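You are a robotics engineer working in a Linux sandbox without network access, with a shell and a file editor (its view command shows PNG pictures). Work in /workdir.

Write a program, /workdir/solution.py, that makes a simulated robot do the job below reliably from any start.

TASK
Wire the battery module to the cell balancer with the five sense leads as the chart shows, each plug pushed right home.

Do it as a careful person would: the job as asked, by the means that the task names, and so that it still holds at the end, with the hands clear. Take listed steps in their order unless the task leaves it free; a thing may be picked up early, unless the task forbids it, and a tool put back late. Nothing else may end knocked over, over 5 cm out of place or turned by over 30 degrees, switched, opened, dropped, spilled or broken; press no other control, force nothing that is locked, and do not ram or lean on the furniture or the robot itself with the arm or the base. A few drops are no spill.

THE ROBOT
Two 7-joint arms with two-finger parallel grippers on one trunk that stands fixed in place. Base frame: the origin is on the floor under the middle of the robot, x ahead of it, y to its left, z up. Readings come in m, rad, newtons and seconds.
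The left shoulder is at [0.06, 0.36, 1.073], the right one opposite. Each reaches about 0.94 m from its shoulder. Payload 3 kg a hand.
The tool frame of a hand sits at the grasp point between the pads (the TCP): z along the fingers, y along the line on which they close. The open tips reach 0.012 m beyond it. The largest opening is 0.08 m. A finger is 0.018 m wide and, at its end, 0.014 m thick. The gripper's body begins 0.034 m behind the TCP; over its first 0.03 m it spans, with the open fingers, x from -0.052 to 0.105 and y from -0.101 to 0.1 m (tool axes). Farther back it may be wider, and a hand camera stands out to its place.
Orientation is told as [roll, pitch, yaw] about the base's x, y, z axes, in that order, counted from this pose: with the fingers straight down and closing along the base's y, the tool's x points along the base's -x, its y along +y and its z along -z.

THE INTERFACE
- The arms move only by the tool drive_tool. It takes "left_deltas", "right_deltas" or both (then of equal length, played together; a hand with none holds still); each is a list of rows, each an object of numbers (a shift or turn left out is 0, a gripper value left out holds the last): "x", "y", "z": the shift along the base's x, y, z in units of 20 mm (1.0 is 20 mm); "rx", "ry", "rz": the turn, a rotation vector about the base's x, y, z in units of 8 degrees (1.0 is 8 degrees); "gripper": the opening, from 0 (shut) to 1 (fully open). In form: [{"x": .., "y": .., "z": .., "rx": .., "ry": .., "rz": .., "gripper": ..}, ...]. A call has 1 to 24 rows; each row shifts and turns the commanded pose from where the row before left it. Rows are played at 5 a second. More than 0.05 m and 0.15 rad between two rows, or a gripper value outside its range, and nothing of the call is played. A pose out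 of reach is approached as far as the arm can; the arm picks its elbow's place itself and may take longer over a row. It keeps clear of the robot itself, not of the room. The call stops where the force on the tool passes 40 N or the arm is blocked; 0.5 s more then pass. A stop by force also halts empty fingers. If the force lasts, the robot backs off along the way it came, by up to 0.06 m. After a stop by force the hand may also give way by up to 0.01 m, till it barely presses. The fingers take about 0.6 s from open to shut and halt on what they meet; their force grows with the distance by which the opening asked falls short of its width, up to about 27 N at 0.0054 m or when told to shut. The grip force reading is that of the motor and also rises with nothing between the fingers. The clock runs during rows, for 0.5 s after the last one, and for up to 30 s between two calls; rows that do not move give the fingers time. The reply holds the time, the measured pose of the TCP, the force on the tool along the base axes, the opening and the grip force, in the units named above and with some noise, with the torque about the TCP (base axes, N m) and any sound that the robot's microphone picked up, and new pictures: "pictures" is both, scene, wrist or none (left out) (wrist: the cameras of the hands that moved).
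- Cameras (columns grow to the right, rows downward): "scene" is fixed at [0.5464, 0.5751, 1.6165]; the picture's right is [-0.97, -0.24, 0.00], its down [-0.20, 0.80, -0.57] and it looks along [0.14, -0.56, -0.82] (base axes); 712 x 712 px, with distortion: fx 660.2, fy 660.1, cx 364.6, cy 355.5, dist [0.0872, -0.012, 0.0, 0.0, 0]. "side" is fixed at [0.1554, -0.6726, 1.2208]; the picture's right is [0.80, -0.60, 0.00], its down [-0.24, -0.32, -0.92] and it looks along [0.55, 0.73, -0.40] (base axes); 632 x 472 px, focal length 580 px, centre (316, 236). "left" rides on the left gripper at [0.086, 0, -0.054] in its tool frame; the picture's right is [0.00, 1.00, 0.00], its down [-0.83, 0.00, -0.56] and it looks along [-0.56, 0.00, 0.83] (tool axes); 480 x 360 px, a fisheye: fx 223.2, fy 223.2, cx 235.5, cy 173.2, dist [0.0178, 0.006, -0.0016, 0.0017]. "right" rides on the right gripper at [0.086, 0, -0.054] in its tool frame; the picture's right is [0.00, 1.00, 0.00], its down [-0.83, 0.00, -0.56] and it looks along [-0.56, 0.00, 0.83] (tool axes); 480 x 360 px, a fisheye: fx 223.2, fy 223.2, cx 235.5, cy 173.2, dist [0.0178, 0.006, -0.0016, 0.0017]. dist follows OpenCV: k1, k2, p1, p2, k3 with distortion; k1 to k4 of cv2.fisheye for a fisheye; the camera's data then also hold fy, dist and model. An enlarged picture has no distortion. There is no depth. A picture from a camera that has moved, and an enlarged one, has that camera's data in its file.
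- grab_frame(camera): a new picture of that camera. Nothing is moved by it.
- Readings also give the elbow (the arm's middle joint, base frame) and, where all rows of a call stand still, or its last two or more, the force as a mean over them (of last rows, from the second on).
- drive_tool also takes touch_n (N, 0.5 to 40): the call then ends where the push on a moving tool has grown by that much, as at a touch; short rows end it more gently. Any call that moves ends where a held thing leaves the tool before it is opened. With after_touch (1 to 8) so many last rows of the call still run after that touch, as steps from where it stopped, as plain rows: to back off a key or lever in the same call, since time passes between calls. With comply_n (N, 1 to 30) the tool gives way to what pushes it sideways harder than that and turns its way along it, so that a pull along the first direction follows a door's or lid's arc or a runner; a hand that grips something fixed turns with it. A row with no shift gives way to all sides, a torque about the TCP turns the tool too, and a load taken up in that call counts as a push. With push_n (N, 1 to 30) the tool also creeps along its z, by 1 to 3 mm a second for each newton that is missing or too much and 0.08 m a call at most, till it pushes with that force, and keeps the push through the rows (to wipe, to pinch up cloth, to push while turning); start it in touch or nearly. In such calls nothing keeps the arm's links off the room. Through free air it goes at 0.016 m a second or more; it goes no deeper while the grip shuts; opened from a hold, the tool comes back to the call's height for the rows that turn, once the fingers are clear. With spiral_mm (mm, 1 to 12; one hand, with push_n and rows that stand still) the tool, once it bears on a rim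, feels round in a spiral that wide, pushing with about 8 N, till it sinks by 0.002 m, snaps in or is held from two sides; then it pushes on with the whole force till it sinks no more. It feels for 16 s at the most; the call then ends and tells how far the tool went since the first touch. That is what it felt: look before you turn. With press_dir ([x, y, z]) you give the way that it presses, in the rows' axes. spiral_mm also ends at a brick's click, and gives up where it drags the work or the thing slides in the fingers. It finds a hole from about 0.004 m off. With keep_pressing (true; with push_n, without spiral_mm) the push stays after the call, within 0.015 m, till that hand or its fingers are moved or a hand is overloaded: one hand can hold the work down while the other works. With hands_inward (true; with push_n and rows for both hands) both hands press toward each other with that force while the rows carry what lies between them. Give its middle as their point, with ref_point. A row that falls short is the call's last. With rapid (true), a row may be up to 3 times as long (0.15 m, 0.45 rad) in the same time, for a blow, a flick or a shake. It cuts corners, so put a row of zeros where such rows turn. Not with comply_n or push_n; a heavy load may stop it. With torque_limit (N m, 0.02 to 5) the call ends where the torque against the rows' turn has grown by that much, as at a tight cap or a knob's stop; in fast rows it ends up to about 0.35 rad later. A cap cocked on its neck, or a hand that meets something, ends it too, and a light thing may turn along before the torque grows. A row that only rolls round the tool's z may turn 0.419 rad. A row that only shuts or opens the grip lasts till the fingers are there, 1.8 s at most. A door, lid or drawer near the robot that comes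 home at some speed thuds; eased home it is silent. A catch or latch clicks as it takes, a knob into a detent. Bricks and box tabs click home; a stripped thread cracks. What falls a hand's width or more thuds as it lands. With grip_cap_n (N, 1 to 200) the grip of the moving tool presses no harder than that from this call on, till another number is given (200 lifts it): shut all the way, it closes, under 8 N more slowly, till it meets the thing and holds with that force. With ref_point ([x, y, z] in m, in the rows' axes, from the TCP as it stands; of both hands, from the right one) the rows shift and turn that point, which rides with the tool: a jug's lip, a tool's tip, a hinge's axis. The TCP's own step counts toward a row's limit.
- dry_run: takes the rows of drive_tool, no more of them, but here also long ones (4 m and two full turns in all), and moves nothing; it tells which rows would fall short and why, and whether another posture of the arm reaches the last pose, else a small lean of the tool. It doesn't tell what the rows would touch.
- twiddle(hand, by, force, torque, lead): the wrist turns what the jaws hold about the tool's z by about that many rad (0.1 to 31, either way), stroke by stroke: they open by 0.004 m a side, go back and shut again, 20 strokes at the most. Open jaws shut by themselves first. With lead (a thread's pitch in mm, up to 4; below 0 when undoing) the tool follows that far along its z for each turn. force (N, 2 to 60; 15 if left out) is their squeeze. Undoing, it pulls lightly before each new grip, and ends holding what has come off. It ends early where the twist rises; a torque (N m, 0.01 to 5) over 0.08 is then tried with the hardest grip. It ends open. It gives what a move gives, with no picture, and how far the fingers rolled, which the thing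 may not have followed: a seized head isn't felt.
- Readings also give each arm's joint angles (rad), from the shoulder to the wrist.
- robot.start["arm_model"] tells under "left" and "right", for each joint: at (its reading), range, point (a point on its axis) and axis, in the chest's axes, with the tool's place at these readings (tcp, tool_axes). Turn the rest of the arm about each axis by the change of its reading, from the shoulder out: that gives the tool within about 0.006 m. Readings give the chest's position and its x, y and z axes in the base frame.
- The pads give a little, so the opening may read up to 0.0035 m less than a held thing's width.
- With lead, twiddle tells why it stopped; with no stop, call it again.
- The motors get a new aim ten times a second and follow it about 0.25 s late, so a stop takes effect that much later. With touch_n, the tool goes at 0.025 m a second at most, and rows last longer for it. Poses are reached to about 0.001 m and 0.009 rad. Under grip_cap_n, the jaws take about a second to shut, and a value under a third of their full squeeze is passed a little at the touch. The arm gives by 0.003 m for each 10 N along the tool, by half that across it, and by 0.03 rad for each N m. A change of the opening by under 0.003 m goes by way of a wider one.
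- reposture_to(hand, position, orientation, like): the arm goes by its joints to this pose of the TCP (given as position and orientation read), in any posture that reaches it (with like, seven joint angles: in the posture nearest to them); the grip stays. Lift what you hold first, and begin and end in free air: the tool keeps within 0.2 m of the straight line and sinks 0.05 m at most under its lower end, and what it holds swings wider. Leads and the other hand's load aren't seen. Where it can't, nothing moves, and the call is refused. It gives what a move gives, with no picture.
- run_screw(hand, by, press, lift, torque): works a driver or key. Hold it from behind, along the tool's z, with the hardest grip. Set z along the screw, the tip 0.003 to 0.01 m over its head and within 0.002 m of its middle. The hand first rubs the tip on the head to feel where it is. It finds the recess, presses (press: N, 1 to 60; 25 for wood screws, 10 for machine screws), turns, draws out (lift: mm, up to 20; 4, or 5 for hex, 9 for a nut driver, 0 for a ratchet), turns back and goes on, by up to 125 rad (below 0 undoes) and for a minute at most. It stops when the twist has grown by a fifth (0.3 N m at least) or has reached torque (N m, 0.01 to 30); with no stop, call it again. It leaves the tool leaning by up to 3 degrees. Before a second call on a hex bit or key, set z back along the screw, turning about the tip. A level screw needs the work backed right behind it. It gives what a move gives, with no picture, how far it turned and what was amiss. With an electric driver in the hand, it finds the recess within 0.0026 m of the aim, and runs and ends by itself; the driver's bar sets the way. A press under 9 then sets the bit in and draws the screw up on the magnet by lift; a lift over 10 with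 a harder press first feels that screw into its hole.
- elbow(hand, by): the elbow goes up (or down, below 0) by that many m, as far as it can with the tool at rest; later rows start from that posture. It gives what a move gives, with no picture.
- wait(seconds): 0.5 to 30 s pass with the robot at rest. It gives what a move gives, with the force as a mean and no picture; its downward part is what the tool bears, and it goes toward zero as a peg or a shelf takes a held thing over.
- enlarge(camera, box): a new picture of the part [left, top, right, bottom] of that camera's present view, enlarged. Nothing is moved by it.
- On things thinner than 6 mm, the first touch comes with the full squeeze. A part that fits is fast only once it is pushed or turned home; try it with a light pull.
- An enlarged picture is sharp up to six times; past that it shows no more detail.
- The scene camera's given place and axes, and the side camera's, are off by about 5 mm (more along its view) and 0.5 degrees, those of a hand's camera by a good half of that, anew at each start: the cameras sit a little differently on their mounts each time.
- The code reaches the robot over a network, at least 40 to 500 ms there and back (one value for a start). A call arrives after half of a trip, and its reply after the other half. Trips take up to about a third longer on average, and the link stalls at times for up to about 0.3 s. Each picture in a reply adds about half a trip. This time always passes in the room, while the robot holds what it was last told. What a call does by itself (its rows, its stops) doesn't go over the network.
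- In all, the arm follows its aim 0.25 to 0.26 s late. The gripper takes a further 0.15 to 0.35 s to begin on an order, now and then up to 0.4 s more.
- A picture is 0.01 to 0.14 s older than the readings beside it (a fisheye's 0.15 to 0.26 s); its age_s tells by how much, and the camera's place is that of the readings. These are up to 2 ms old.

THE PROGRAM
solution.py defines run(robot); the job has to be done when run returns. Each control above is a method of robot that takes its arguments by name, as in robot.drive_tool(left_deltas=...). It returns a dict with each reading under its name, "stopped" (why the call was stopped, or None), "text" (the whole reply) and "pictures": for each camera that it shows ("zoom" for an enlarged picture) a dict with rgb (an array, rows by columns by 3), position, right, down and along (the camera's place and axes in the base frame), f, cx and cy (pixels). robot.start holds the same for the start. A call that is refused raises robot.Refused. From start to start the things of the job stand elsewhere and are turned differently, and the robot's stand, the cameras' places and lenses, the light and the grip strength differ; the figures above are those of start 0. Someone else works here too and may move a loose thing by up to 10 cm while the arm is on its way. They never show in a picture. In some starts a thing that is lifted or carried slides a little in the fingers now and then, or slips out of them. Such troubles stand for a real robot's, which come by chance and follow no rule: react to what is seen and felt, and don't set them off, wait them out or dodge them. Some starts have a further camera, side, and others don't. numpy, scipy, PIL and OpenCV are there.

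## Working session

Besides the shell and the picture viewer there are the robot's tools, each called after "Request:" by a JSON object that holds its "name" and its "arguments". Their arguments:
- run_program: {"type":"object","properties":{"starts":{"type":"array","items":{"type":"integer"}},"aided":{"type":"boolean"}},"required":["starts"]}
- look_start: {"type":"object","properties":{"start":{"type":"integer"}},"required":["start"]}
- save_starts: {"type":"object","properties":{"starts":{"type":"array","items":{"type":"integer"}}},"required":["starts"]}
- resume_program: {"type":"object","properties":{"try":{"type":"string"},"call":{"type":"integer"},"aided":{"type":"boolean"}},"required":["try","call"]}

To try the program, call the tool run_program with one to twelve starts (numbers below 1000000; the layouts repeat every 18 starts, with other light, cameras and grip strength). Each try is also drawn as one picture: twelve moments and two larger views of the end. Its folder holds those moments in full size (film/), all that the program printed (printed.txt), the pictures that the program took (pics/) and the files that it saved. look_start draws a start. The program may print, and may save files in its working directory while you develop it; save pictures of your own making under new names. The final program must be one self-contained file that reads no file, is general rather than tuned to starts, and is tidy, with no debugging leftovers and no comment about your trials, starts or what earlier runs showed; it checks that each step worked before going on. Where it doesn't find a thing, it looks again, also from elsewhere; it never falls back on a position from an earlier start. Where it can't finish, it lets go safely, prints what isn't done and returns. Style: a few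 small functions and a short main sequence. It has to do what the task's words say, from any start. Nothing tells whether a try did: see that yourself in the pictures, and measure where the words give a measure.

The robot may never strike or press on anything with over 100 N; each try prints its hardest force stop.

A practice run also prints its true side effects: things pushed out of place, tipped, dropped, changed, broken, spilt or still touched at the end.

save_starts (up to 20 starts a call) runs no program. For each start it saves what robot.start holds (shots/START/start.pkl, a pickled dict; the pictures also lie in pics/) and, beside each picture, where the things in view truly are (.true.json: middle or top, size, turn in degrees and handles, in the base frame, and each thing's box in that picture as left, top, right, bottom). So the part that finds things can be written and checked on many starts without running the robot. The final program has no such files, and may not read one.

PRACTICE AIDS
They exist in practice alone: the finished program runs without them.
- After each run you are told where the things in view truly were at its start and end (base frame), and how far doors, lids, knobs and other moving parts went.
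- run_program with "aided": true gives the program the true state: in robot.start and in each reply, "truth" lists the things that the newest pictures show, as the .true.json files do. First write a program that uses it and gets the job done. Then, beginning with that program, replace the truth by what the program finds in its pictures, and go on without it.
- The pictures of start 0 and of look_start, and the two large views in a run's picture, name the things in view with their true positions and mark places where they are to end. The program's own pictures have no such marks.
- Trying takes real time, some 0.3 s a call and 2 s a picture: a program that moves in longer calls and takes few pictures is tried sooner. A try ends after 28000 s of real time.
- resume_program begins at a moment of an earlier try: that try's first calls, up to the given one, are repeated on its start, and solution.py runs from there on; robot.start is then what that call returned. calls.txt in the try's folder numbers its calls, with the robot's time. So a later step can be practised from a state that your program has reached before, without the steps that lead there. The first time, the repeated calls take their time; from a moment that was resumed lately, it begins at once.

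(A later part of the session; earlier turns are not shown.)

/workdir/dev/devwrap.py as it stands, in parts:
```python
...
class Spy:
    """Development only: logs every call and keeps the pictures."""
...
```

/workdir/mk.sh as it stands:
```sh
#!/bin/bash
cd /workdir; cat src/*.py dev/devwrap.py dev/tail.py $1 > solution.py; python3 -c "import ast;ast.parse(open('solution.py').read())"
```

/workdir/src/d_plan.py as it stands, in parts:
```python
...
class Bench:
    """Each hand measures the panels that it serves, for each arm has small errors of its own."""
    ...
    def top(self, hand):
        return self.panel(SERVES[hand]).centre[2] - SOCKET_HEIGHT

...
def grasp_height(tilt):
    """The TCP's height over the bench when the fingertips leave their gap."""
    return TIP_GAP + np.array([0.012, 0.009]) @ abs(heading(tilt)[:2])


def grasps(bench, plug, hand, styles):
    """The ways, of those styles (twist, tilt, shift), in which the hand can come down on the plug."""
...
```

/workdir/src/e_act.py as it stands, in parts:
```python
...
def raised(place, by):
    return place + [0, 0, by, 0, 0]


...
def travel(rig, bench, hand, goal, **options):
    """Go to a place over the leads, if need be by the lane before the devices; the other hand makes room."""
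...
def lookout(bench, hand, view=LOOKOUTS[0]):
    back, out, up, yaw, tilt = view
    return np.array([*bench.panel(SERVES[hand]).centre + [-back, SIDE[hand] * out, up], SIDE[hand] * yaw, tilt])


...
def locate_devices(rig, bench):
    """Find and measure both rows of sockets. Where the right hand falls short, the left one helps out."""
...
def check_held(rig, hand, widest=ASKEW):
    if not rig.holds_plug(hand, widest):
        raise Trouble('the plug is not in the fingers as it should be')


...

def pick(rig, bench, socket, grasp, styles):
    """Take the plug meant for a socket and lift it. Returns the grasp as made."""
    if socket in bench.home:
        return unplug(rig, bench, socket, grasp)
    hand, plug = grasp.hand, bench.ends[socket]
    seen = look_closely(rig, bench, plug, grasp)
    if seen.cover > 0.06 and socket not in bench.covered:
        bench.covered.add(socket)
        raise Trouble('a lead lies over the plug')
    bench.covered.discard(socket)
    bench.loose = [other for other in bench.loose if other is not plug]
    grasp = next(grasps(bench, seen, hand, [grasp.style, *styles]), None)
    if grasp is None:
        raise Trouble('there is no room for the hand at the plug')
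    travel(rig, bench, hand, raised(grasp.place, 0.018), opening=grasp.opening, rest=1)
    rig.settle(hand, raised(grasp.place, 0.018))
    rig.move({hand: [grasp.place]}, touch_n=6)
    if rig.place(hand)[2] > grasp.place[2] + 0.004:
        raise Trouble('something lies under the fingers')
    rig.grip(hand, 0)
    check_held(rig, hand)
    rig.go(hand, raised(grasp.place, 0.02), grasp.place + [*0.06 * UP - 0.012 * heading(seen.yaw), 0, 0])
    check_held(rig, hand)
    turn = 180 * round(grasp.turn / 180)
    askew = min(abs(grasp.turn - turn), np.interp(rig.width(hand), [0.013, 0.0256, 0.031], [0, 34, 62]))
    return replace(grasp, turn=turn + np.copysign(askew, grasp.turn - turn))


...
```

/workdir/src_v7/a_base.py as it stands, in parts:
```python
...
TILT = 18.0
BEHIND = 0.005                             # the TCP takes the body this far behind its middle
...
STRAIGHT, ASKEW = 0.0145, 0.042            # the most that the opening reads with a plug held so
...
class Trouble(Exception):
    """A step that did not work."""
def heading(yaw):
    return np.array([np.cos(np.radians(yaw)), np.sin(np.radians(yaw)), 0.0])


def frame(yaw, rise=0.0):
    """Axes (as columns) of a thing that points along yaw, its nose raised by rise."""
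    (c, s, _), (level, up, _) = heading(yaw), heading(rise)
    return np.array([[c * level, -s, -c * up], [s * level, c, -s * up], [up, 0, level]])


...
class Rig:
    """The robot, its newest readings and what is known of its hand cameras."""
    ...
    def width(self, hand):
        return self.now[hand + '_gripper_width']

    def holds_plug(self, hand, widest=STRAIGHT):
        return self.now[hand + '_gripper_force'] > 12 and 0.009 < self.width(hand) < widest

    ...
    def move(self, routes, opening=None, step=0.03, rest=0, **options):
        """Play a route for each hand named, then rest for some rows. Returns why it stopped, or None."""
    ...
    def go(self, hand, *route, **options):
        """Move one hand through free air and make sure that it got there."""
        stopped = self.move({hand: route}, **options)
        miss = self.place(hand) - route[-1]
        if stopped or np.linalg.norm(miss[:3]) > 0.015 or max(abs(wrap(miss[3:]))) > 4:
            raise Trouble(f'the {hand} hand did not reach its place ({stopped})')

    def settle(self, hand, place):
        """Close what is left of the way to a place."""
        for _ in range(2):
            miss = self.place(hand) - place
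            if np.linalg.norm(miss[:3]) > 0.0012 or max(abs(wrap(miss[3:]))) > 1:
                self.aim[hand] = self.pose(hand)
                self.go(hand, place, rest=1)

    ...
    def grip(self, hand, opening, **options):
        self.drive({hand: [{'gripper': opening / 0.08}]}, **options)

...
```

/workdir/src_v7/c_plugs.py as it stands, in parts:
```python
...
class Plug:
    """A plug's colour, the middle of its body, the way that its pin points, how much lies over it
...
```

```bash
cd /workdir && cat > dev/t57.py <<'E'
import glob,re,numpy as np,sys
P=re.compile(r'(\d+) ([\d.]+) drive ([lr]) (\d+) (\[.*?\]) (\[.*?\]) F (\[.*?\]) w ([-\d.]+) q \[.*?\](.*)')
def picks(pattern):
    for f in sorted(glob.glob(pattern)):
        R=[]
        for l in open(f):
            g=P.match(l)
            if g: R.append(dict(n=int(g[1]),h=g[3],rows=int(g[4]),p=np.array(eval(g[5])),o=eval(g[6]),F=np.array(eval(g[7])),w=float(g[8]),x=g[9]))
            elif l.startswith('# guess'): R.append(dict(guess=l))
            elif l.startswith('# STEP'): R.append(dict(step=l))
        for i,r in enumerate(R):
            if 'guess' not in r: continue
            seq=[]
            for s in R[i+1:]:
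                if 'n' not in s: break
                seq.append(s)
            if not seq: continue
            h=seq[0]['h']; seq=[s for s in seq if s['h']==h]
            k=[j for j in range(1,len(seq)) if seq[j]['w']<seq[j-1]['w']-0.004 and seq[j]['p'][2]<0.772 and seq[j]['rows']==1]
            if not k: continue
            j=k[0]; d,g=seq[j-1],seq[j]
            t=np.radians(abs(d['o'][1])); tip=d['p'][2]-0.74-0.012*np.cos(t)-0.009*np.sin(t)
            later=[s for s in seq[j+1:] if s['p'][0]<0.735 or s['p'][2]>0.82]
            snag=any('passed its limit' in s['x'] for s in seq[j+1:]) or any(np.hypot(*s['F'][:2])>6 for s in later)
            yield dict(run=f.split('/')[-2],n=g['n'],h=h,tip=tip*1e3,Fd=d['F'][2],Fg=g['F'][2],dz=(g['p'][2]-d['p'][2])*1e3,w0=d['w'],w=g['w'],spike='passed its limit' in g['x'],snag=snag,touched='changed by' in d['x'],home=sum('snap' in s.get('x','') for s in R[:i]))
if __name__=='__main__':
    A=list(picks('/workdir/runs/01[79]_*/log.txt'))+list(picks('/workdir/runs/02[0-69]_*/log.txt'))+list(picks('/workdir/runs/031*/log.txt'))
    print(len(A),'tip pct',np.percentile([a['tip'] for a in A],[1,10,50,90,99]).round(1),'Fd',np.percentile([a['Fd'] for a in A],[50,90,95,99]),'Fg',np.percentile([a['Fg'] for a in A],[50,90,95,99]))
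    for a in A:
        if a['snag'] or a['spike']: print({k:(round(float(v),4 if k[0]=='w' else 1) if isinstance(v,float) else v) for k,v in a.items()})
    for lo,hi in ((0,3),(3,4),(4,4.5),(4.5,5),(5,6),(6,20)):
        S=[a for a in A if lo<=a['tip']<hi]; print(lo,hi,len(S),'snag',sum(a['snag'] for a in S),'spike',sum(a['spike'] for a in S),'Fd>1.5',sum(a['Fd']>1.5 for a in S),'Fg>1.5',sum(a['Fg']>1.5 for a in S))
E
python3 dev/t57.py
```

```text
1584 tip pct [1.9 3.4 4.9 6.5 9.1] Fd [0.1 1.  1.5 3.4] Fg [0.3  1.47 2.5  4.1 ]
{'run': '017_start100', 'n': 201, 'h': 'l', 'tip': 7.2, 'Fd': 0.0, 'Fg': 3.4, 'dz': 2.2, 'w0': 0.028, 'w': 0.0109, 'spike': False, 'snag': True, 'touched': False, 'home': 5}
{'run': '017_start100', 'n': 419, 'h': 'l', 'tip': 4.9, 'Fd': 0.3, 'Fg': 0.8, 'dz': 0.1, 'w0': 0.0253, 'w': 0.0111, 'spike': False, 'snag': True, 'touched': False, 'home': 10}
{'run': '017_start112', 'n': 379, 'h': 'r', 'tip': 3.4, 'Fd': 2.4, 'Fg': 4.9, 'dz': 6.5, 'w0': 0.0291, 'w': 0.0107, 'spike': True, 'snag': True, 'touched': False, 'home': 9}
{'run': '017_start91', 'n': 337, 'h': 'l', 'tip': 4.6, 'Fd': 2.5, 'Fg': 0.0, 'dz': 0.8, 'w0': 0.029, 'w': 0.0137, 'spike': True, 'snag': False, 'touched': False, 'home': 6}
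{'run': '017_start91', 'n': 401, 'h': 'l', 'tip': 3.8, 'Fd': 1.7, 'Fg': 1.8, 'dz': -0.1, 'w0': 0.05, 'w': 0.011, 'spike': False, 'snag': True, 'touched': False, 'home': 6}
{'run': '019_start100', 'n': 385, 'h': 'r', 'tip': 4.1, 'Fd': -0.6, 'Fg': -0.1, 'dz': -0.1, 'w0': 0.0311, 'w': 0.013, 'spike': False, 'snag': True, 'touched': False, 'home': 11}
{'run': '019_start110', 'n': 576, 'h': 'l', 'tip': 5.9, 'Fd': -0.3, 'Fg': -0.7, 'dz': -0.2, 'w0': 0.0293, 'w': 0.0112, 'spike': False, 'snag': True, 'touched': False, 'home': 14}
{'run': '019_start110', 'n': 593, 'h': 'l', 'tip': 7.5, 'Fd': 1.9, 'Fg': 1.5, 'dz': 0.4, 'w0': 0.0307, 'w': 0.0114, 'spike': False, 'snag': True, 'touched': False, 'home': 14}
{'run': '019_start91', 'n': 528, 'h': 'r', 'tip': 5.4, 'Fd': 0.2, 'Fg': 1.1, 'dz': 0.3, 'w0': 0.0309, 'w': 0.0127, 'spike': False, 'snag': True, 'touched': False, 'home': 13}
{'run': '021_start203', 'n': 335, 'h': 'r', 'tip': 2.3, 'Fd': 0.8, 'Fg': 1.4, 'dz': -0.7, 'w0': 0.0293, 'w': 0.0112, 'spike': False, 'snag': True, 'touched': False, 'home': 9}
{'run': '021_start217', 'n': 311, 'h': 'l', 'tip': 6.9, 'Fd': 2.3, 'Fg': 4.1, 'dz': 0.9, 'w0': 0.0299, 'w': 0.0122, 'spike': False, 'snag': True, 'touched': False, 'home': 9}
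{'run': '021_start257', 'n': 378, 'h': 'r', 'tip': 4.8, 'Fd': -0.2, 'Fg': 0.0, 'dz': 0.2, 'w0': 0.0355, 'w': 0.0113, 'spike': False, 'snag': True, 'touched': False, 'home': 10}
{'run': '023_start315', 'n': 138, 'h': 'r', 'tip': 4.7, 'Fd': 0.5, 'Fg': 1.0, 'dz': 1.0, 'w0': 0.027, 'w': 0.0131, 'spike': True, 'snag': False, 'touched': False, 'home': 2}
{'run': '023_start315', 'n': 246, 'h': 'l', 'tip': 8.0, 'Fd': 4.2, 'Fg': 4.3, 'dz': -0.5, 'w0': 0.0371, 'w': 0.0108, 'spike': False, 'snag': True, 'touched': False, 'home': 8}
{'run': '023_start315', 'n': 262, 'h': 'l', 'tip': 7.4, 'Fd': 1.2, 'Fg': 3.2, 'dz': 0.3, 'w0': 0.0221, 'w': 0.0105, 'spike': False, 'snag': True, 'touched': False, 'home': 8}
{'run': '024_start315', 'n': 277, 'h': 'r', 'tip': 3.2, 'Fd': 3.0, 'Fg': 2.3, 'dz': 0.4, 'w0': 0.0372, 'w': 0.011, 'spike': False, 'snag': True, 'touched': False, 'home': 9}
{'run': '024_start330', 'n': 295, 'h': 'l', 'tip': 6.2, 'Fd': -0.3, 'Fg': 0.0, 'dz': -0.3, 'w0': 0.037, 'w': 0.0112, 'spike': False, 'snag': True, 'touched': False, 'home': 8}
{'run': '025_start336', 'n': 382, 'h': 'r', 'tip': 6.2, 'Fd': 0.2, 'Fg': 0.1, 'dz': -1.0, 'w0': 0.0314, 'w': 0.0132, 'spike': False, 'snag': True, 'touched': False, 'home': 9}
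{'run': '026_start347', 'n': 284, 'h': 'r', 'tip': 5.4, 'Fd': 1.2, 'Fg': 1.9, 'dz': 1.2, 'w0': 0.0304, 'w': 0.0118, 'spike': True, 'snag': True, 'touched': False, 'home': 8}
{'run': '026_start348', 'n': 310, 'h': 'l', 'tip': 6.3, 'Fd': 0.6, 'Fg': -0.3, 'dz': 0.2, 'w0': 0.0365, 'w': 0.0109, 'spike': False, 'snag': True, 'touched': False, 'home': 9}
{'run': '026_start348', 'n': 339, 'h': 'l', 'tip': 5.5, 'Fd': -0.6, 'Fg': 0.1, 'dz': -0.1, 'w0': 0.0321, 'w': 0.0113, 'spike': False, 'snag': True, 'touched': False, 'home': 9}
{'run': '026_start348', 'n': 416, 'h': 'l', 'tip': 11.5, 'Fd': -0.7, 'Fg': -0.2, 'dz': -0.1, 'w0': 0.0281, 'w': 0.0169, 'spike': False, 'snag': True, 'touched': False, 'home': 11}
{'run': '026_start351', 'n': 289, 'h': 'r', 'tip': 4.9, 'Fd': 2.5, 'Fg': 4.1, 'dz': 2.0, 'w0': 0.038, 'w': 0.012, 'spike': False, 'snag': True, 'touched': False, 'home': 9}
0 3 95 snag 1 spike 0 Fd>1.5 9 Fg>1.5 15
3 4 282 snag 3 spike 1 Fd>1.5 32 Fg>1.5 46
4 4.5 192 snag 1 spike 0 Fd>1.5 2 Fg>1.5 13
4.5 5 261 snag 3 spike 2 Fd>1.5 9 Fg>1.5 20
5 6 438 snag 4 spike 1 Fd>1.5 9 Fg>1.5 26
6 20 316 snag 9 spike 0 Fd>1.5 17 Fg>1.5 27
```

```bash
cd /workdir && cat > dev/pinch.py <<'E'
def run(robot):
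    global SPY
    SPY = Spy(robot); rig, bench, h = Rig(SPY), Bench(), 'left'
    rng = np.random.default_rng(int(abs(robot.start['left_position'][0]) * 1e4))
    locate_devices(rig, bench); top = bench.top(h)
    travel(rig, bench, h, lookout(bench, h))
    rig.go('right', [0.5, -0.25, 1.05, 0, 0])
    def truth():
        T = robot.grab_frame(camera=h)['truth']; out = []
        for c in ('white', 'black'):
            x = max((x for x in T if x['name'] == c + ' plug'), key=lambda x: x['centre'][1], default=None)
            if x is None or x['centre'][1] < 0.2: raise RuntimeError('experiment over: lost sight')
            yaw = (x['yaw'] - 90) % 180
            out.append(Plug(c, np.array(x['centre']) - 0.002 * heading(yaw), yaw))
        return out
    A, B = truth()
    for trial in range(36):
        twist = rng.choice([0, 15, -15, 28, -28]); soft = trial % 2
        g = next(grasps(bench, replace(A, centre=np.r_[A.centre[:2], top + 0.007]), h, [(twist, TILT, -BEHIND), (0, 0, 0)]))
        rel = ((A.centre - B.centre) @ frame(B.yaw) * 1e3).round()
        rig.go(h, raised(g.place, 0.04), raised(g.place, 0.018), opening=g.opening, rest=1); rig.settle(h, raised(g.place, 0.018))
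        rig.move({h: [g.place]}, touch_n=6); Fd = rig.now[h + '_contact_force'][2]; dz = rig.place(h)[2] - g.place[2]
        ws, stops = [], []
        def rec():
            ws.append(rig.width(h)); stops.extend(re.findall(r'limit at (\d+) N', rig.now['text'])[:1])
        if soft:
            rig.grip(h, 0, grip_cap_n=4); rec()
            rig.move({h: [raised(g.place, 0.008)]}); rec()
            rig.grip(h, 0, grip_cap_n=200); rec()
        else:
            rig.grip(h, 0); rec()
        Fg = rig.now[h + '_contact_force'][2]
        rig.move({h: [raised(g.place, 0.06)]}, rest=1); rec()
        A2, B2 = truth(); carried = B2.centre[2] > 0.757; hooked = False; held = rig.holds_plug(h, ASKEW)
        if carried or not held:
            rig.move({h: [raised(g.place, 0.0005)]}, touch_n=4)
        else:
            yaw = 90 + 0.7 * (B2.yaw - 90)
            at = B2.at([-rng.uniform(0.04, 0.055), rng.uniform(0.009, 0.012), 0]); at[2] = top + grasp_height(TILT)
            place = np.array([*at - BEHIND * heading(yaw), yaw, TILT])
            rig.go(h, raised(place, 0.02)); rig.move({h: [raised(place, 0.0005)]}, touch_n=4)
        rig.grip(h, 0.026); rig.move({h: [raised(rig.place(h), 0.07)]}, rest=1)
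        A, B = truth(); hooked = max(A.centre[2], B.centre[2]) > 0.762
        print('T', trial, 'soft' if soft else 'hard', twist, rel[:2], f'dz{dz*1e3:.1f} Fd{Fd} Fg{Fg}', (np.array(ws) * 1e3).round(1), stops or '', 'CARRIED' * bool(carried), 'HOOKED' * bool(hooked), '' if held else 'LOST', file=SPY.log, flush=True)
        if hooked:
            rig.grip(h, 0.08); rig.move({h: [raised(rig.place(h), 0.02)]}, rest=1); A, B = truth()
            if max(A.centre[2], B.centre[2]) > 0.762: break
    raise RuntimeError('experiment over')
E
./mk.sh dev/pinch.py
```

```text
(no output)
```

Request:
{"name": "run_program", "arguments": {"starts": [423,441,459,477,495,513], "aided": true}}

```text
start 423: the program crashed; ended at 161 s after 112 calls; force stops 0; side effects: none; picture: runs/033_start423/film.png
truly, at the start (base frame, m): black sense lead middle [0.641, 0.173, 0.742]; black plug middle [0.642, 0.444, 0.747], turned 179.0 degrees; black plug middle [0.634, -0.096, 0.747], turned -175.0 degrees; white sense lead middle [0.603, 0.213, 0.742]; white plug middle [0.607, 0.485, 0.747], turned 179.0 degrees; white plug middle [0.599, -0.059, 0.747], turned 179.0 degrees; yellow sense lead middle [0.716, 0.207, 0.743]; yellow plug middle [0.709, 0.479, 0.747], turned -179.0 degrees; yellow plug middle [0.722, -0.065, 0.747], turned -179.0 degrees; blue sense lead middle [0.64, 0.027, 0.743]; blue plug middle [0.623, 0.293, 0.747], turned 166.0 degrees; blue plug middle [0.66, -0.242, 0.747], turned -176.0 degrees; red sense lead middle [0.712, 0.05, 0.742]; red plug middle [0.677, 0.32, 0.747], turned -173.0 degrees; red plug middle [0.747, -0.22, 0.747], turned -173.0 degrees
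truly, at the end (base frame, m): black sense lead middle [0.649, 0.174, 0.742]; black plug middle [0.693, 0.442, 0.747], turned 170.0 degrees; black plug middle [0.634, -0.096, 0.747], turned -176.0 degrees; white sense lead middle [0.587, 0.179, 0.744]; white plug middle [0.674, 0.406, 0.748], turned 159.0 degrees; white plug middle [0.598, -0.074, 0.747], turned 169.0 degrees; yellow sense lead middle [0.716, 0.207, 0.743]; yellow plug middle [0.709, 0.479, 0.747], turned -179.0 degrees; yellow plug middle [0.722, -0.065, 0.747], turned -179.0 degrees; blue sense lead middle [0.64, 0.028, 0.743]; blue plug middle [0.613, 0.296, 0.747], turned 178.0 degrees; blue plug middle [0.66, -0.242, 0.747], turned -176.0 degrees; red sense lead middle [0.712, 0.05, 0.742]; red plug middle [0.677, 0.32, 0.747], turned -173.0 degrees; red plug middle [0.747, -0.22, 0.747], turned -173.0 degrees
Traceback (most recent call last):
  File "solution.py", line 1319, in run
    g = next(grasps(bench, replace(A, centre=np.r_[A.centre[:2], top + 0.007]), h, [(twist, TILT, -BEHIND), (0, 0, 0)]))
StopIteration

start 441: the program crashed; ended at 524 s after 432 calls; force stops 0; side effects: none; picture: runs/033_start441/film.png
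truly, at the start (base frame, m): black sense lead middle [0.64, 0.174, 0.742]; black plug middle [0.642, 0.444, 0.747], turned 179.0 degrees; black plug middle [0.634, -0.096, 0.747], turned -175.0 degrees; white sense lead middle [0.603, 0.213, 0.742]; white plug middle [0.607, 0.485, 0.747], turned 179.0 degrees; white plug middle [0.599, -0.059, 0.747], turned 179.0 degrees; yellow sense lead middle [0.716, 0.207, 0.743]; yellow plug middle [0.708, 0.479, 0.747], turned -178.0 degrees; yellow plug middle [0.722, -0.065, 0.747], turned -179.0 degrees; blue sense lead middle [0.639, 0.028, 0.743]; blue plug middle [0.623, 0.293, 0.747], turned 166.0 degrees; blue plug middle [0.66, -0.242, 0.747], turned -176.0 degrees; red sense lead middle [0.712, 0.05, 0.742]; red plug middle [0.677, 0.32, 0.747], turned -173.0 degrees; red plug middle [0.747, -0.219, 0.747], turned -173.0 degrees
truly, at the end (base frame, m): black sense lead middle [0.646, 0.188, 0.742]; black plug middle [0.671, 0.458, 0.747], turned -180.0 degrees; black plug middle [0.634, -0.083, 0.747], turned 178.0 degrees; white sense lead middle [0.623, 0.196, 0.746]; white plug middle [0.66, 0.414, 0.747], turned -168.0 degrees; white plug middle [0.598, -0.049, 0.747], turned -164.0 degrees; yellow sense lead middle [0.716, 0.207, 0.743]; yellow plug middle [0.708, 0.479, 0.747], turned -178.0 degrees; yellow plug middle [0.722, -0.065, 0.747], turned -179.0 degrees; blue sense lead middle [0.64, 0.029, 0.743]; blue plug middle [0.615, 0.298, 0.747], turned 176.0 degrees; blue plug middle [0.66, -0.242, 0.747], turned -176.0 degrees; red sense lead middle [0.712, 0.05, 0.742]; red plug middle [0.677, 0.32, 0.747], turned -172.0 degrees; red plug middle [0.747, -0.219, 0.747], turned -173.0 degrees
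Traceback (most recent call last):
  File "solution.py", line 1348, in run
    raise RuntimeError('experiment over')
RuntimeError: experiment over

start 459: the program crashed; ended at 175 s after 141 calls; force stops 0; side effects: none; picture: runs/033_start459/film.png
truly, at the start (base frame, m): black sense lead middle [0.641, 0.173, 0.742]; black plug middle [0.642, 0.444, 0.747], turned 179.0 degrees; black plug middle [0.634, -0.096, 0.747], turned -175.0 degrees; white sense lead middle [0.603, 0.213, 0.742]; white plug middle [0.607, 0.485, 0.747], turned 179.0 degrees; white plug middle [0.599, -0.059, 0.747], turned 179.0 degrees; yellow sense lead middle [0.716, 0.207, 0.743]; yellow plug middle [0.709, 0.479, 0.747], turned -179.0 degrees; yellow plug middle [0.722, -0.065, 0.747], turned -179.0 degrees; blue sense lead middle [0.64, 0.027, 0.743]; blue plug middle [0.623, 0.293, 0.747], turned 166.0 degrees; blue plug middle [0.66, -0.242, 0.747], turned -176.0 degrees; red sense lead middle [0.712, 0.05, 0.742]; red plug middle [0.677, 0.32, 0.747], turned -173.0 degrees; red plug middle [0.747, -0.22, 0.747], turned -173.0 degrees
truly, at the end (base frame, m): black sense lead middle [0.65, 0.174, 0.742]; black plug middle [0.695, 0.441, 0.747], turned 166.0 degrees; black plug middle [0.634, -0.096, 0.747], turned -175.0 degrees; white sense lead middle [0.583, 0.182, 0.746]; white plug middle [0.675, 0.4, 0.748], turned 164.0 degrees; white plug middle [0.6, -0.063, 0.747], turned 171.0 degrees; yellow sense lead middle [0.716, 0.207, 0.743]; yellow plug middle [0.709, 0.479, 0.747], turned -179.0 degrees; yellow plug middle [0.722, -0.065, 0.747], turned -179.0 degrees; blue sense lead middle [0.642, 0.027, 0.743]; blue plug middle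 [0.604, 0.292, 0.747], turned -178.0 degrees; blue plug middle [0.66, -0.242, 0.747], turned -176.0 degrees; red sense lead middle [0.712, 0.05, 0.742]; red plug middle [0.677, 0.32, 0.747], turned -173.0 degrees; red plug middle [0.747, -0.22, 0.747], turned -173.0 degrees
Traceback (most recent call last):
  File "solution.py", line 1319, in run
    g = next(grasps(bench, replace(A, centre=np.r_[A.centre[:2], top + 0.007]), h, [(twist, TILT, -BEHIND), (0, 0, 0)]))
StopIteration

start 477: the program crashed; ended at 600 s after 442 calls; force stops 0; side effects: none; picture: runs/033_start477/film.png
truly, at the start (base frame, m): black sense lead middle [0.641, 0.173, 0.742]; black plug middle [0.642, 0.444, 0.747], turned 179.0 degrees; black plug middle [0.634, -0.096, 0.747], turned -175.0 degrees; white sense lead middle [0.603, 0.213, 0.742]; white plug middle [0.607, 0.485, 0.747], turned 179.0 degrees; white plug middle [0.599, -0.059, 0.747], turned 179.0 degrees; yellow sense lead middle [0.716, 0.207, 0.743]; yellow plug middle [0.709, 0.479, 0.747], turned -179.0 degrees; yellow plug middle [0.722, -0.065, 0.747], turned -179.0 degrees; blue sense lead middle [0.64, 0.027, 0.743]; blue plug middle [0.623, 0.293, 0.747], turned 166.0 degrees; blue plug middle [0.66, -0.242, 0.747], turned -176.0 degrees; red sense lead middle [0.712, 0.05, 0.742]; red plug middle [0.677, 0.32, 0.747], turned -173.0 degrees; red plug middle [0.747, -0.22, 0.747], turned -173.0 degrees
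truly, at the end (base frame, m): black sense lead middle [0.648, 0.175, 0.742]; black plug middle [0.658, 0.445, 0.747], turned -169.0 degrees; black plug middle [0.634, -0.096, 0.747], turned -177.0 degrees; white sense lead middle [0.644, 0.188, 0.75]; white plug middle [0.658, 0.399, 0.751], turned -157.0 degrees; white plug middle [0.608, -0.071, 0.746], turned 146.0 degrees; yellow sense lead middle [0.716, 0.207, 0.743]; yellow plug middle [0.709, 0.479, 0.747], turned -179.0 degrees; yellow plug middle [0.722, -0.065, 0.747], turned -179.0 degrees; blue sense lead middle [0.641, 0.029, 0.743]; blue plug middle [0.636, 0.297, 0.747], turned 165.0 degrees; blue plug middle [0.66, -0.242, 0.747], turned -176.0 degrees; red sense lead middle [0.712, 0.05, 0.742]; red plug middle [0.676, 0.32, 0.747], turned -174.0 degrees; red plug middle [0.747, -0.22, 0.747], turned -173.0 degrees
Traceback (most recent call last):
  File "solution.py", line 1348, in run
    raise RuntimeError('experiment over')
RuntimeError: experiment over

start 495: the program crashed; ended at 291 s after 247 calls; force stops 2, the hardest at 40 N; side effects: none; picture: runs/033_start495/film.png
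truly, at the start (base frame, m): black sense lead middle [0.641, 0.173, 0.742]; black plug middle [0.642, 0.444, 0.747], turned 179.0 degrees; black plug middle [0.634, -0.096, 0.747], turned -175.0 degrees; white sense lead middle [0.603, 0.213, 0.742]; white plug middle [0.607, 0.485, 0.747], turned 179.0 degrees; white plug middle [0.599, -0.059, 0.747], turned 179.0 degrees; yellow sense lead middle [0.716, 0.207, 0.743]; yellow plug middle [0.709, 0.479, 0.747], turned -179.0 degrees; yellow plug middle [0.722, -0.065, 0.747], turned -179.0 degrees; blue sense lead middle [0.64, 0.027, 0.743]; blue plug middle [0.623, 0.293, 0.747], turned 166.0 degrees; blue plug middle [0.66, -0.242, 0.747], turned -176.0 degrees; red sense lead middle [0.712, 0.05, 0.742]; red plug middle [0.677, 0.32, 0.747], turned -173.0 degrees; red plug middle [0.747, -0.22, 0.747], turned -173.0 degrees
truly, at the end (base frame, m): black sense lead middle [0.649, 0.179, 0.742]; black plug middle [0.696, 0.445, 0.747], turned 164.0 degrees; black plug middle [0.634, -0.092, 0.747], turned 180.0 degrees; white sense lead middle [0.588, 0.195, 0.747]; white plug middle [0.67, 0.401, 0.748], turned 167.0 degrees; white plug middle [0.599, -0.047, 0.747], turned -180.0 degrees; yellow sense lead middle [0.716, 0.207, 0.743]; yellow plug middle [0.711, 0.479, 0.747], turned -176.0 degrees; yellow plug middle [0.722, -0.065, 0.747], turned -179.0 degrees; blue sense lead middle [0.642, 0.029, 0.743]; blue plug middle [0.608, 0.298, 0.747], turned -171.0 degrees; blue plug middle [0.66, -0.242, 0.747], turned -176.0 degrees; red sense lead middle [0.712, 0.05, 0.742]; red plug middle [0.686, 0.32, 0.747], turned 179.0 degrees; red plug middle [0.747, -0.22, 0.747], turned -173.0 degrees
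Traceback (most recent call last):
  File "solution.py", line 1319, in run
    g = next(grasps(bench, replace(A, centre=np.r_[A.centre[:2], top + 0.007]), h, [(twist, TILT, -BEHIND), (0, 0, 0)]))
StopIteration

start 513: the program crashed; ended at 187 s after 132 calls; force stops 0; side effects: none; picture: runs/033_start513/film.png
truly, at the start (base frame, m): black sense lead middle [0.64, 0.174, 0.742]; black plug middle [0.642, 0.444, 0.747], turned 179.0 degrees; black plug middle [0.634, -0.096, 0.747], turned -175.0 degrees; white sense lead middle [0.603, 0.213, 0.742]; white plug middle [0.607, 0.485, 0.747], turned 179.0 degrees; white plug middle [0.599, -0.059, 0.747], turned 179.0 degrees; yellow sense lead middle [0.716, 0.207, 0.743]; yellow plug middle [0.708, 0.479, 0.747], turned -178.0 degrees; yellow plug middle [0.722, -0.065, 0.747], turned -179.0 degrees; blue sense lead middle [0.639, 0.028, 0.743]; blue plug middle [0.623, 0.293, 0.747], turned 166.0 degrees; blue plug middle [0.66, -0.242, 0.747], turned -176.0 degrees; red sense lead middle [0.712, 0.05, 0.742]; red plug middle [0.677, 0.32, 0.747], turned -173.0 degrees; red plug middle [0.747, -0.219, 0.747], turned -173.0 degrees
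truly, at the end (base frame, m): black sense lead middle [0.648, 0.175, 0.742]; black plug middle [0.684, 0.443, 0.747], turned 176.0 degrees; black plug middle [0.634, -0.096, 0.747], turned -175.0 degrees; white sense lead middle [0.579, 0.181, 0.744]; white plug middle [0.67, 0.396, 0.748], turned 162.0 degrees; white plug middle [0.601, -0.065, 0.747], turned 173.0 degrees; yellow sense lead middle [0.716, 0.207, 0.743]; yellow plug middle [0.708, 0.479, 0.747], turned -178.0 degrees; yellow plug middle [0.722, -0.065, 0.747], turned -179.0 degrees; blue sense lead middle [0.64, 0.026, 0.743]; blue plug middle [0.609, 0.289, 0.747], turned 176.0 degrees; blue plug middle [0.66, -0.242, 0.747], turned -176.0 degrees; red sense lead middle [0.712, 0.05, 0.742]; red plug middle [0.677, 0.32, 0.747], turned -173.0 degrees; red plug middle [0.747, -0.219, 0.747], turned -173.0 degrees
Traceback (most recent call last):
  File "solution.py", line 1319, in run
    g = next(grasps(bench, replace(A, centre=np.r_[A.centre[:2], top + 0.007]), h, [(twist, TILT, -BEHIND), (0, 0, 0)]))
StopIteration
```

```bash
cd /workdir && cp /tmp/final_v7.py solution.py; for d in runs/033_*; do echo $d $(grep -c "^T " $d/log.txt); grep "^T " $d/log.txt | grep "CARR\|HOOK\|LOST\|\['" | head -14; done
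```

```text
runs/033_start423 8
runs/033_start441 36
T 1 soft 15 [-19.  13.] dz7.7 Fd1.0 Fg0.5 [2.5 2.  0.  0. ]    LOST
T 2 hard -28 [-17.  13.] dz-1.3 Fd-1.1 Fg-0.2 [22.7 22.6]  CARRIED  
T 4 hard 15 [-24.  14.] dz6.7 Fd1.0 Fg5.7 [0.3 0.3]    LOST
T 5 soft 28 [-21.  15.] dz8.7 Fd1.2 Fg0.9 [0. 0. 0. 0.]    LOST
T 7 soft 28 [-32.  13.] dz6.0 Fd-0.8 Fg1.0 [14.6  9.2  0.   0. ]    LOST
runs/033_start459 11
runs/033_start477 36
runs/033_start495 20
T 10 hard 28 [-34.  14.] dz7.5 Fd1.1 Fg10.2 [0.1 0.1]    LOST
T 11 soft 28 [-25.  16.] dz9.1 Fd0.8 Fg4.0 [0. 0. 0. 0.] ['40']   LOST
T 12 hard 28 [-18.  20.] dz9.2 Fd1.0 Fg0.4 [0. 0.]    LOST
runs/033_start513 10
```

```bash
cd /workdir && grep -h "^T " runs/033_start477/log.txt runs/033_start441/log.txt | cut -c1-100 | sort -k3,3 -k4,4n | awk '{$1="";$2="";print}' | paste - - | column -t -s$'\t' | head -40; grep -B9 "^T 9 " runs/033_start477/log.txt | sed 's/ q \[.*\]//' | cut -c1-150
```

```text
102 168.6 drive l 1 [0.658, 0.3994, 0.7599] [-0.2, -17.7, 129.2] F [0.1, 0.7, -0.3] w 0.0357
103 171.4 drive l 1 [0.658, 0.3994, 0.7599] [-0.2, -17.7, 129.2] F [-0.6, -0.1, -0.5] w 0.0118
104 172.4 drive l 1 [0.6577, 0.3994, 0.7676] [-0.2, -17.7, 129.2] F [-0.6, -0.1, -0.1] w 0.0117
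105 173.9 drive l 1 [0.6577, 0.3995, 0.7675] [-0.2, -17.7, 129.2] F [-0.3, -0.4, 0.4] w 0.0117
106 175.3 drive l 3 [0.6591, 0.3971, 0.8189] [0.0, -17.8, 129.1] F [-0.6, -0.5, 0.2] w 0.0117
107 177.6 drive l 5 [0.657, 0.3825, 0.7803] [0.0, -17.8, 93.7] F [0.9, 0.1, -0.7] w 0.0117
108 179.2 drive l 1 [0.6564, 0.3835, 0.7605] [0.0, -17.8, 93.6] F [-0.5, 0.0, -0.5] w 0.0117
109 180.6 drive l 1 [0.6564, 0.3834, 0.7606] [0.0, -17.8, 93.6] F [-0.1, -0.2, 0.0] w 0.0257
110 182.2 drive l 4 [0.6557, 0.3844, 0.8302] [0.0, -17.8, 93.6] F [0.4, 0.2, 0.2] w 0.0257
T 9 soft 28 [-41.   9.] dz0.1 Fd-0.3 Fg0.4 [11.8 11.7 11.7 11.7]    bash: column: command not found
```

```bash
cd /workdir && grep -h "^T " runs/033_start477/log.txt runs/033_start441/log.txt | cut -c1-100 | sort -k3,3 -k4,4n | awk '{$1="";$2="";print}' | paste - - | head -40
```

```text
  hard -28 [-23. 16.] dz0.3 Fd-0.8 Fg0.1 [11.5 11.5]	  hard -28 [-17. 13.] dz-1.3 Fd-1.1 Fg-0.2 [22.7 22.6] CARRIED
  hard -28 [-46. 9.] dz-0.2 Fd-0.1 Fg-0.1 [11.4 11.4]	  hard -28 [-21. 15.] dz-0.9 Fd0.5 Fg3.0 [11.2 11.2]
  hard -28 [-49. 10.] dz-0.9 Fd-0.6 Fg0.3 [11.4 11.4]	  hard -15 [-55. 7.] dz-0.9 Fd-0.1 Fg-0.5 [11.6 11.6]
  hard -15 [-44. 13.] dz-0.4 Fd0.3 Fg0.0 [11.5 11.5]	  hard -15 [-48. 11.] dz0.2 Fd-0.9 Fg0.6 [11.4 11.4]
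  hard -15 [-42. 12.] dz0.9 Fd-0.4 Fg0.6 [11.1 11.1]	  hard 0 [-43. 10.] dz1.3 Fd1.1 Fg0.2 [11.7 11.7]
  hard 0 [-43. 11.] dz0.9 Fd0.2 Fg0.7 [11.2 11.2]	  hard 0 [-43. 8.] dz0.5 Fd0.4 Fg-0.1 [11.4 11.4]
  hard 0 [-44. 10.] dz-0.1 Fd-0.1 Fg-0.6 [11.4 11.4]	  hard 0 [-48. 9.] dz0.5 Fd-0.3 Fg-0.1 [11.5 11.5]
  hard 0 [-52. 8.] dz1.3 Fd1.0 Fg-0.2 [11.6 11.6]	  hard 0 [-44. 13.] dz0.3 Fd0.1 Fg0.7 [11.3 11.3]
  hard 0 [-47. 12.] dz0.5 Fd0.2 Fg0.2 [11.3 11.3]	  hard 0 [-50. 11.] dz-1.0 Fd-0.9 Fg-0.5 [11.6 11.6]
  hard 0 [-43. 11.] dz0.8 Fd0.2 Fg0.1 [11.4 11.4]	  hard 0 [-44. 10.] dz-0.2 Fd-1.5 Fg0.1 [11.5 11.5]
  hard 0 [-42. 9.] dz0.2 Fd0.1 Fg-0.2 [11.5 11.5]	  hard 0 [-22. 12.] dz4.3 Fd1.0 Fg-0.4 [10.9 10.9]
  hard 15 [-35. 14.] dz0.5 Fd0.3 Fg0.1 [11.4 11.4]	  hard 15 [-45. 12.] dz-0.1 Fd0.2 Fg0.3 [11.4 11.4]
  hard 15 [-45. 11.] dz-0.3 Fd-0.4 Fg0.4 [11.4 11.3]	  hard 15 [-44. 11.] dz0.7 Fd-0.4 Fg0.0 [11.5 11.5]
  hard 15 [-44. 10.] dz0.1 Fd0.7 Fg0.2 [11. 11.]	  hard 15 [-24. 14.] dz6.7 Fd1.0 Fg5.7 [0.3 0.3] LOST
  hard 15 [-49. 13.] dz0.0 Fd-0.1 Fg0.2 [11.5 11.5]	  hard 28 [40. 36.] dz-0.2 Fd-0.8 Fg0.6 [11.5 11.5]
  hard 28 [40. 36.] dz-0.5 Fd0.3 Fg0.2 [11.2 11.2]	  hard 28 [-43. 10.] dz-0.8 Fd1.9 Fg1.7 [11.5 11.5]
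  hard 28 [-35. 16.] dz4.0 Fd-0.1 Fg0.6 [11.3 10.8]	  hard 28 [-47. 7.] dz-0.2 Fd1.0 Fg0.6 [11.4 11.4]
  hard 28 [-44. 12.] dz0.4 Fd0.1 Fg1.3 [11.6 11.6]	  hard 28 [-41. 13.] dz1.5 Fd0.3 Fg0.5 [11.3 11.3]
  soft -28 [-30. 15.] dz-0.4 Fd0.0 Fg-0.8 [11.7 11.7 11.3 11.3]	  soft -28 [-52. 9.] dz0.2 Fd0.4 Fg0.4 [11.3 11.3 11.6 11.6]
  soft -28 [-21. 11.] dz1.0 Fd0.1 Fg0.0 [11.9 11.9 11.1 11.1]	  soft -28 [-48. 10.] dz-0.7 Fd0.4 Fg-0.6 [12. 12. 11.7 11.7]
  soft -28 [-52. 10.] dz-0.5 Fd0.6 Fg-0.1 [11.7 11.7 11.4 11.4]	  soft -28 [-49. 11.] dz-0.6 Fd0.9 Fg-0.8 [11.7 11.7 11.6 11.6]
  soft -28 [-40. 12.] dz0.1 Fd0.9 Fg0.3 [12. 12. 11.5 11.5]	  soft -28 [-40. 15.] dz-1.0 Fd-0.1 Fg-0.5 [11.9 11.9 11.5 11.5]
  soft -28 [-22. 15.] dz0.5 Fd-0.1 Fg-0.1 [11.9 11.9 11.4 11.4]	  soft -15 [-54. 9.] dz-0.3 Fd-0.3 Fg0.9 [11.8 11.8 11.1 11.1]
  soft -15 [-50. 9.] dz0.0 Fd0.3 Fg0.4 [11.5 11.5 11.4 11.4]	  soft -15 [-42. 9.] dz1.4 Fd0.3 Fg0.7 [11.8 11.8 11.2 11.2]
  soft -15 [-53. 10.] dz1.0 Fd0.4 Fg0.7 [11.6 11.6 11.2 11.2]	  soft -15 [-48. 13.] dz-0.2 Fd0.3 Fg-0.7 [11.8 11.8 11.4 11.4]
  soft -15 [-41. 11.] dz-0.7 Fd0.3 Fg-0.3 [11.5 11.5 11.4 11.4]	  soft 0 [-55. 10.] dz-0.8 Fd-0.3 Fg0.1 [12. 12. 11.7 11.7]
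  soft 0 [-52. 8.] dz1.2 Fd-0.6 Fg-0.3 [12. 12. 11.5 11.5]	  soft 0 [-54. 9.] dz0.0 Fd-0.1 Fg-0.3 [11.7 11.7 11.5 11.5]
  soft 0 [-51. 10.] dz0.9 Fd0.3 Fg0.0 [11.8 11.8 11.4 11.4]	  soft 0 [-60. 15.] dz-0.1 Fd0.2 Fg-0.5 [12. 12. 11.5 11.5]
  soft 0 [-53. 11.] dz1.1 Fd0.4 Fg0.9 [11.9 11.9 11.1 11.1]	  soft 0 [-41. 10.] dz-0.4 Fd0.9 Fg0.1 [11.9 12. 11.7 11.7]
  soft 15 [-19. 13.] dz7.7 Fd1.0 Fg0.5 [2.5 2. 0. 0. ] LOST	  soft 15 [-23. 11.] dz6.3 Fd1.2 Fg-0.6 [11.8 11.8 10.7 10.7]
  soft 15 [-47. 8.] dz-1.9 Fd-0.3 Fg0.1 [12. 12. 11.6 11.6]	  soft 15 [-46. 11.] dz-0.2 Fd-0.9 Fg0.9 [11.9 11.9 11.1 11.1]
  soft 15 [-49. 9.] dz-0.3 Fd0.0 Fg0.5 [11.7 11.7 11.5 11.5]	  soft 15 [-47. 12.] dz1.5 Fd0.1 Fg0.8 [12.1 12.1 11.2 11.2]
  soft 28 [-44. 9.] dz-0.3 Fd1.4 Fg0.7 [11.8 11.8 11.2 11.2]	  soft 28 [-46. 8.] dz-0.6 Fd0.4 Fg-0.8 [11.9 11.9 11.7 11.7]
  soft 28 [-46. 13.] dz0.4 Fd0.8 Fg0.0 [11.7 11.8 11.2 11.2]	  soft 28 [-48. 10.] dz-0.1 Fd0.0 Fg-0.1 [11.6 11.6 11.4 11.4]
  soft 28 [-41. 13.] dz1.4 Fd0.4 Fg0.0 [11.9 11.9 11.6 11.6]	  soft 28 [-21. 15.] dz8.7 Fd1.2 Fg0.9 [0. 0. 0. 0.] LOST
  soft 28 [-32. 13.] dz6.0 Fd-0.8 Fg1.0 [14.6 9.2 0. 0. ] LOST	  soft 28 [-41. 9.] dz0.1 Fd-0.3 Fg0.4 [11.8 11.7 11.7 11.7]
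```

```bash
cd /workdir && python3 - <<'E'
p='src/e_act.py'; s=open(p).read()
old='''    travel(rig, bench, hand, raised(grasp.place, 0.018), opening=grasp.opening, rest=1)
    rig.settle(hand, raised(grasp.place, 0.018))
    rig.move({hand: [grasp.place]}, touch_n=6)
    if rig.place(hand)[2] > grasp.place[2] + 0.004:
        raise Trouble('something lies under the fingers')
    rig.grip(hand, 0)
    check_held(rig, hand)
    rig.go(hand, raised(grasp.place, 0.02)'''
new='''    travel(rig, bench, hand, raised(grasp.place, 0.018), opening=grasp.opening, rest=1)
    take_hold(rig, hand, grasp.place)
    rig.go(hand, raised(grasp.place, 0.02)'''
assert old in s; s=s.replace(old,new)
old='''def pick(rig, bench, socket, grasp, styles):'''
new='''def take_hold(rig, hand, place):
    """Come down on a plug and close gently. Squeeze only off the bench, so that no lead is wedged under a finger."""
    rig.settle(hand, raised(place, 0.018))
    rig.move({hand: [place]}, touch_n=6)
    if rig.place(hand)[2] > place[2] + 0.004:
        raise Trouble('something lies under the fingers')
    rig.grip(hand, 0, grip_cap_n=4)
    rig.move({hand: [raised(place, 0.009)]})
    rig.grip(hand, 0, grip_cap_n=200)
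    check_held(rig, hand)


'''+old
s=s.replace(old,new); open(p,'w').write(s)
E
./mk.sh
```

```text
(no output)
```

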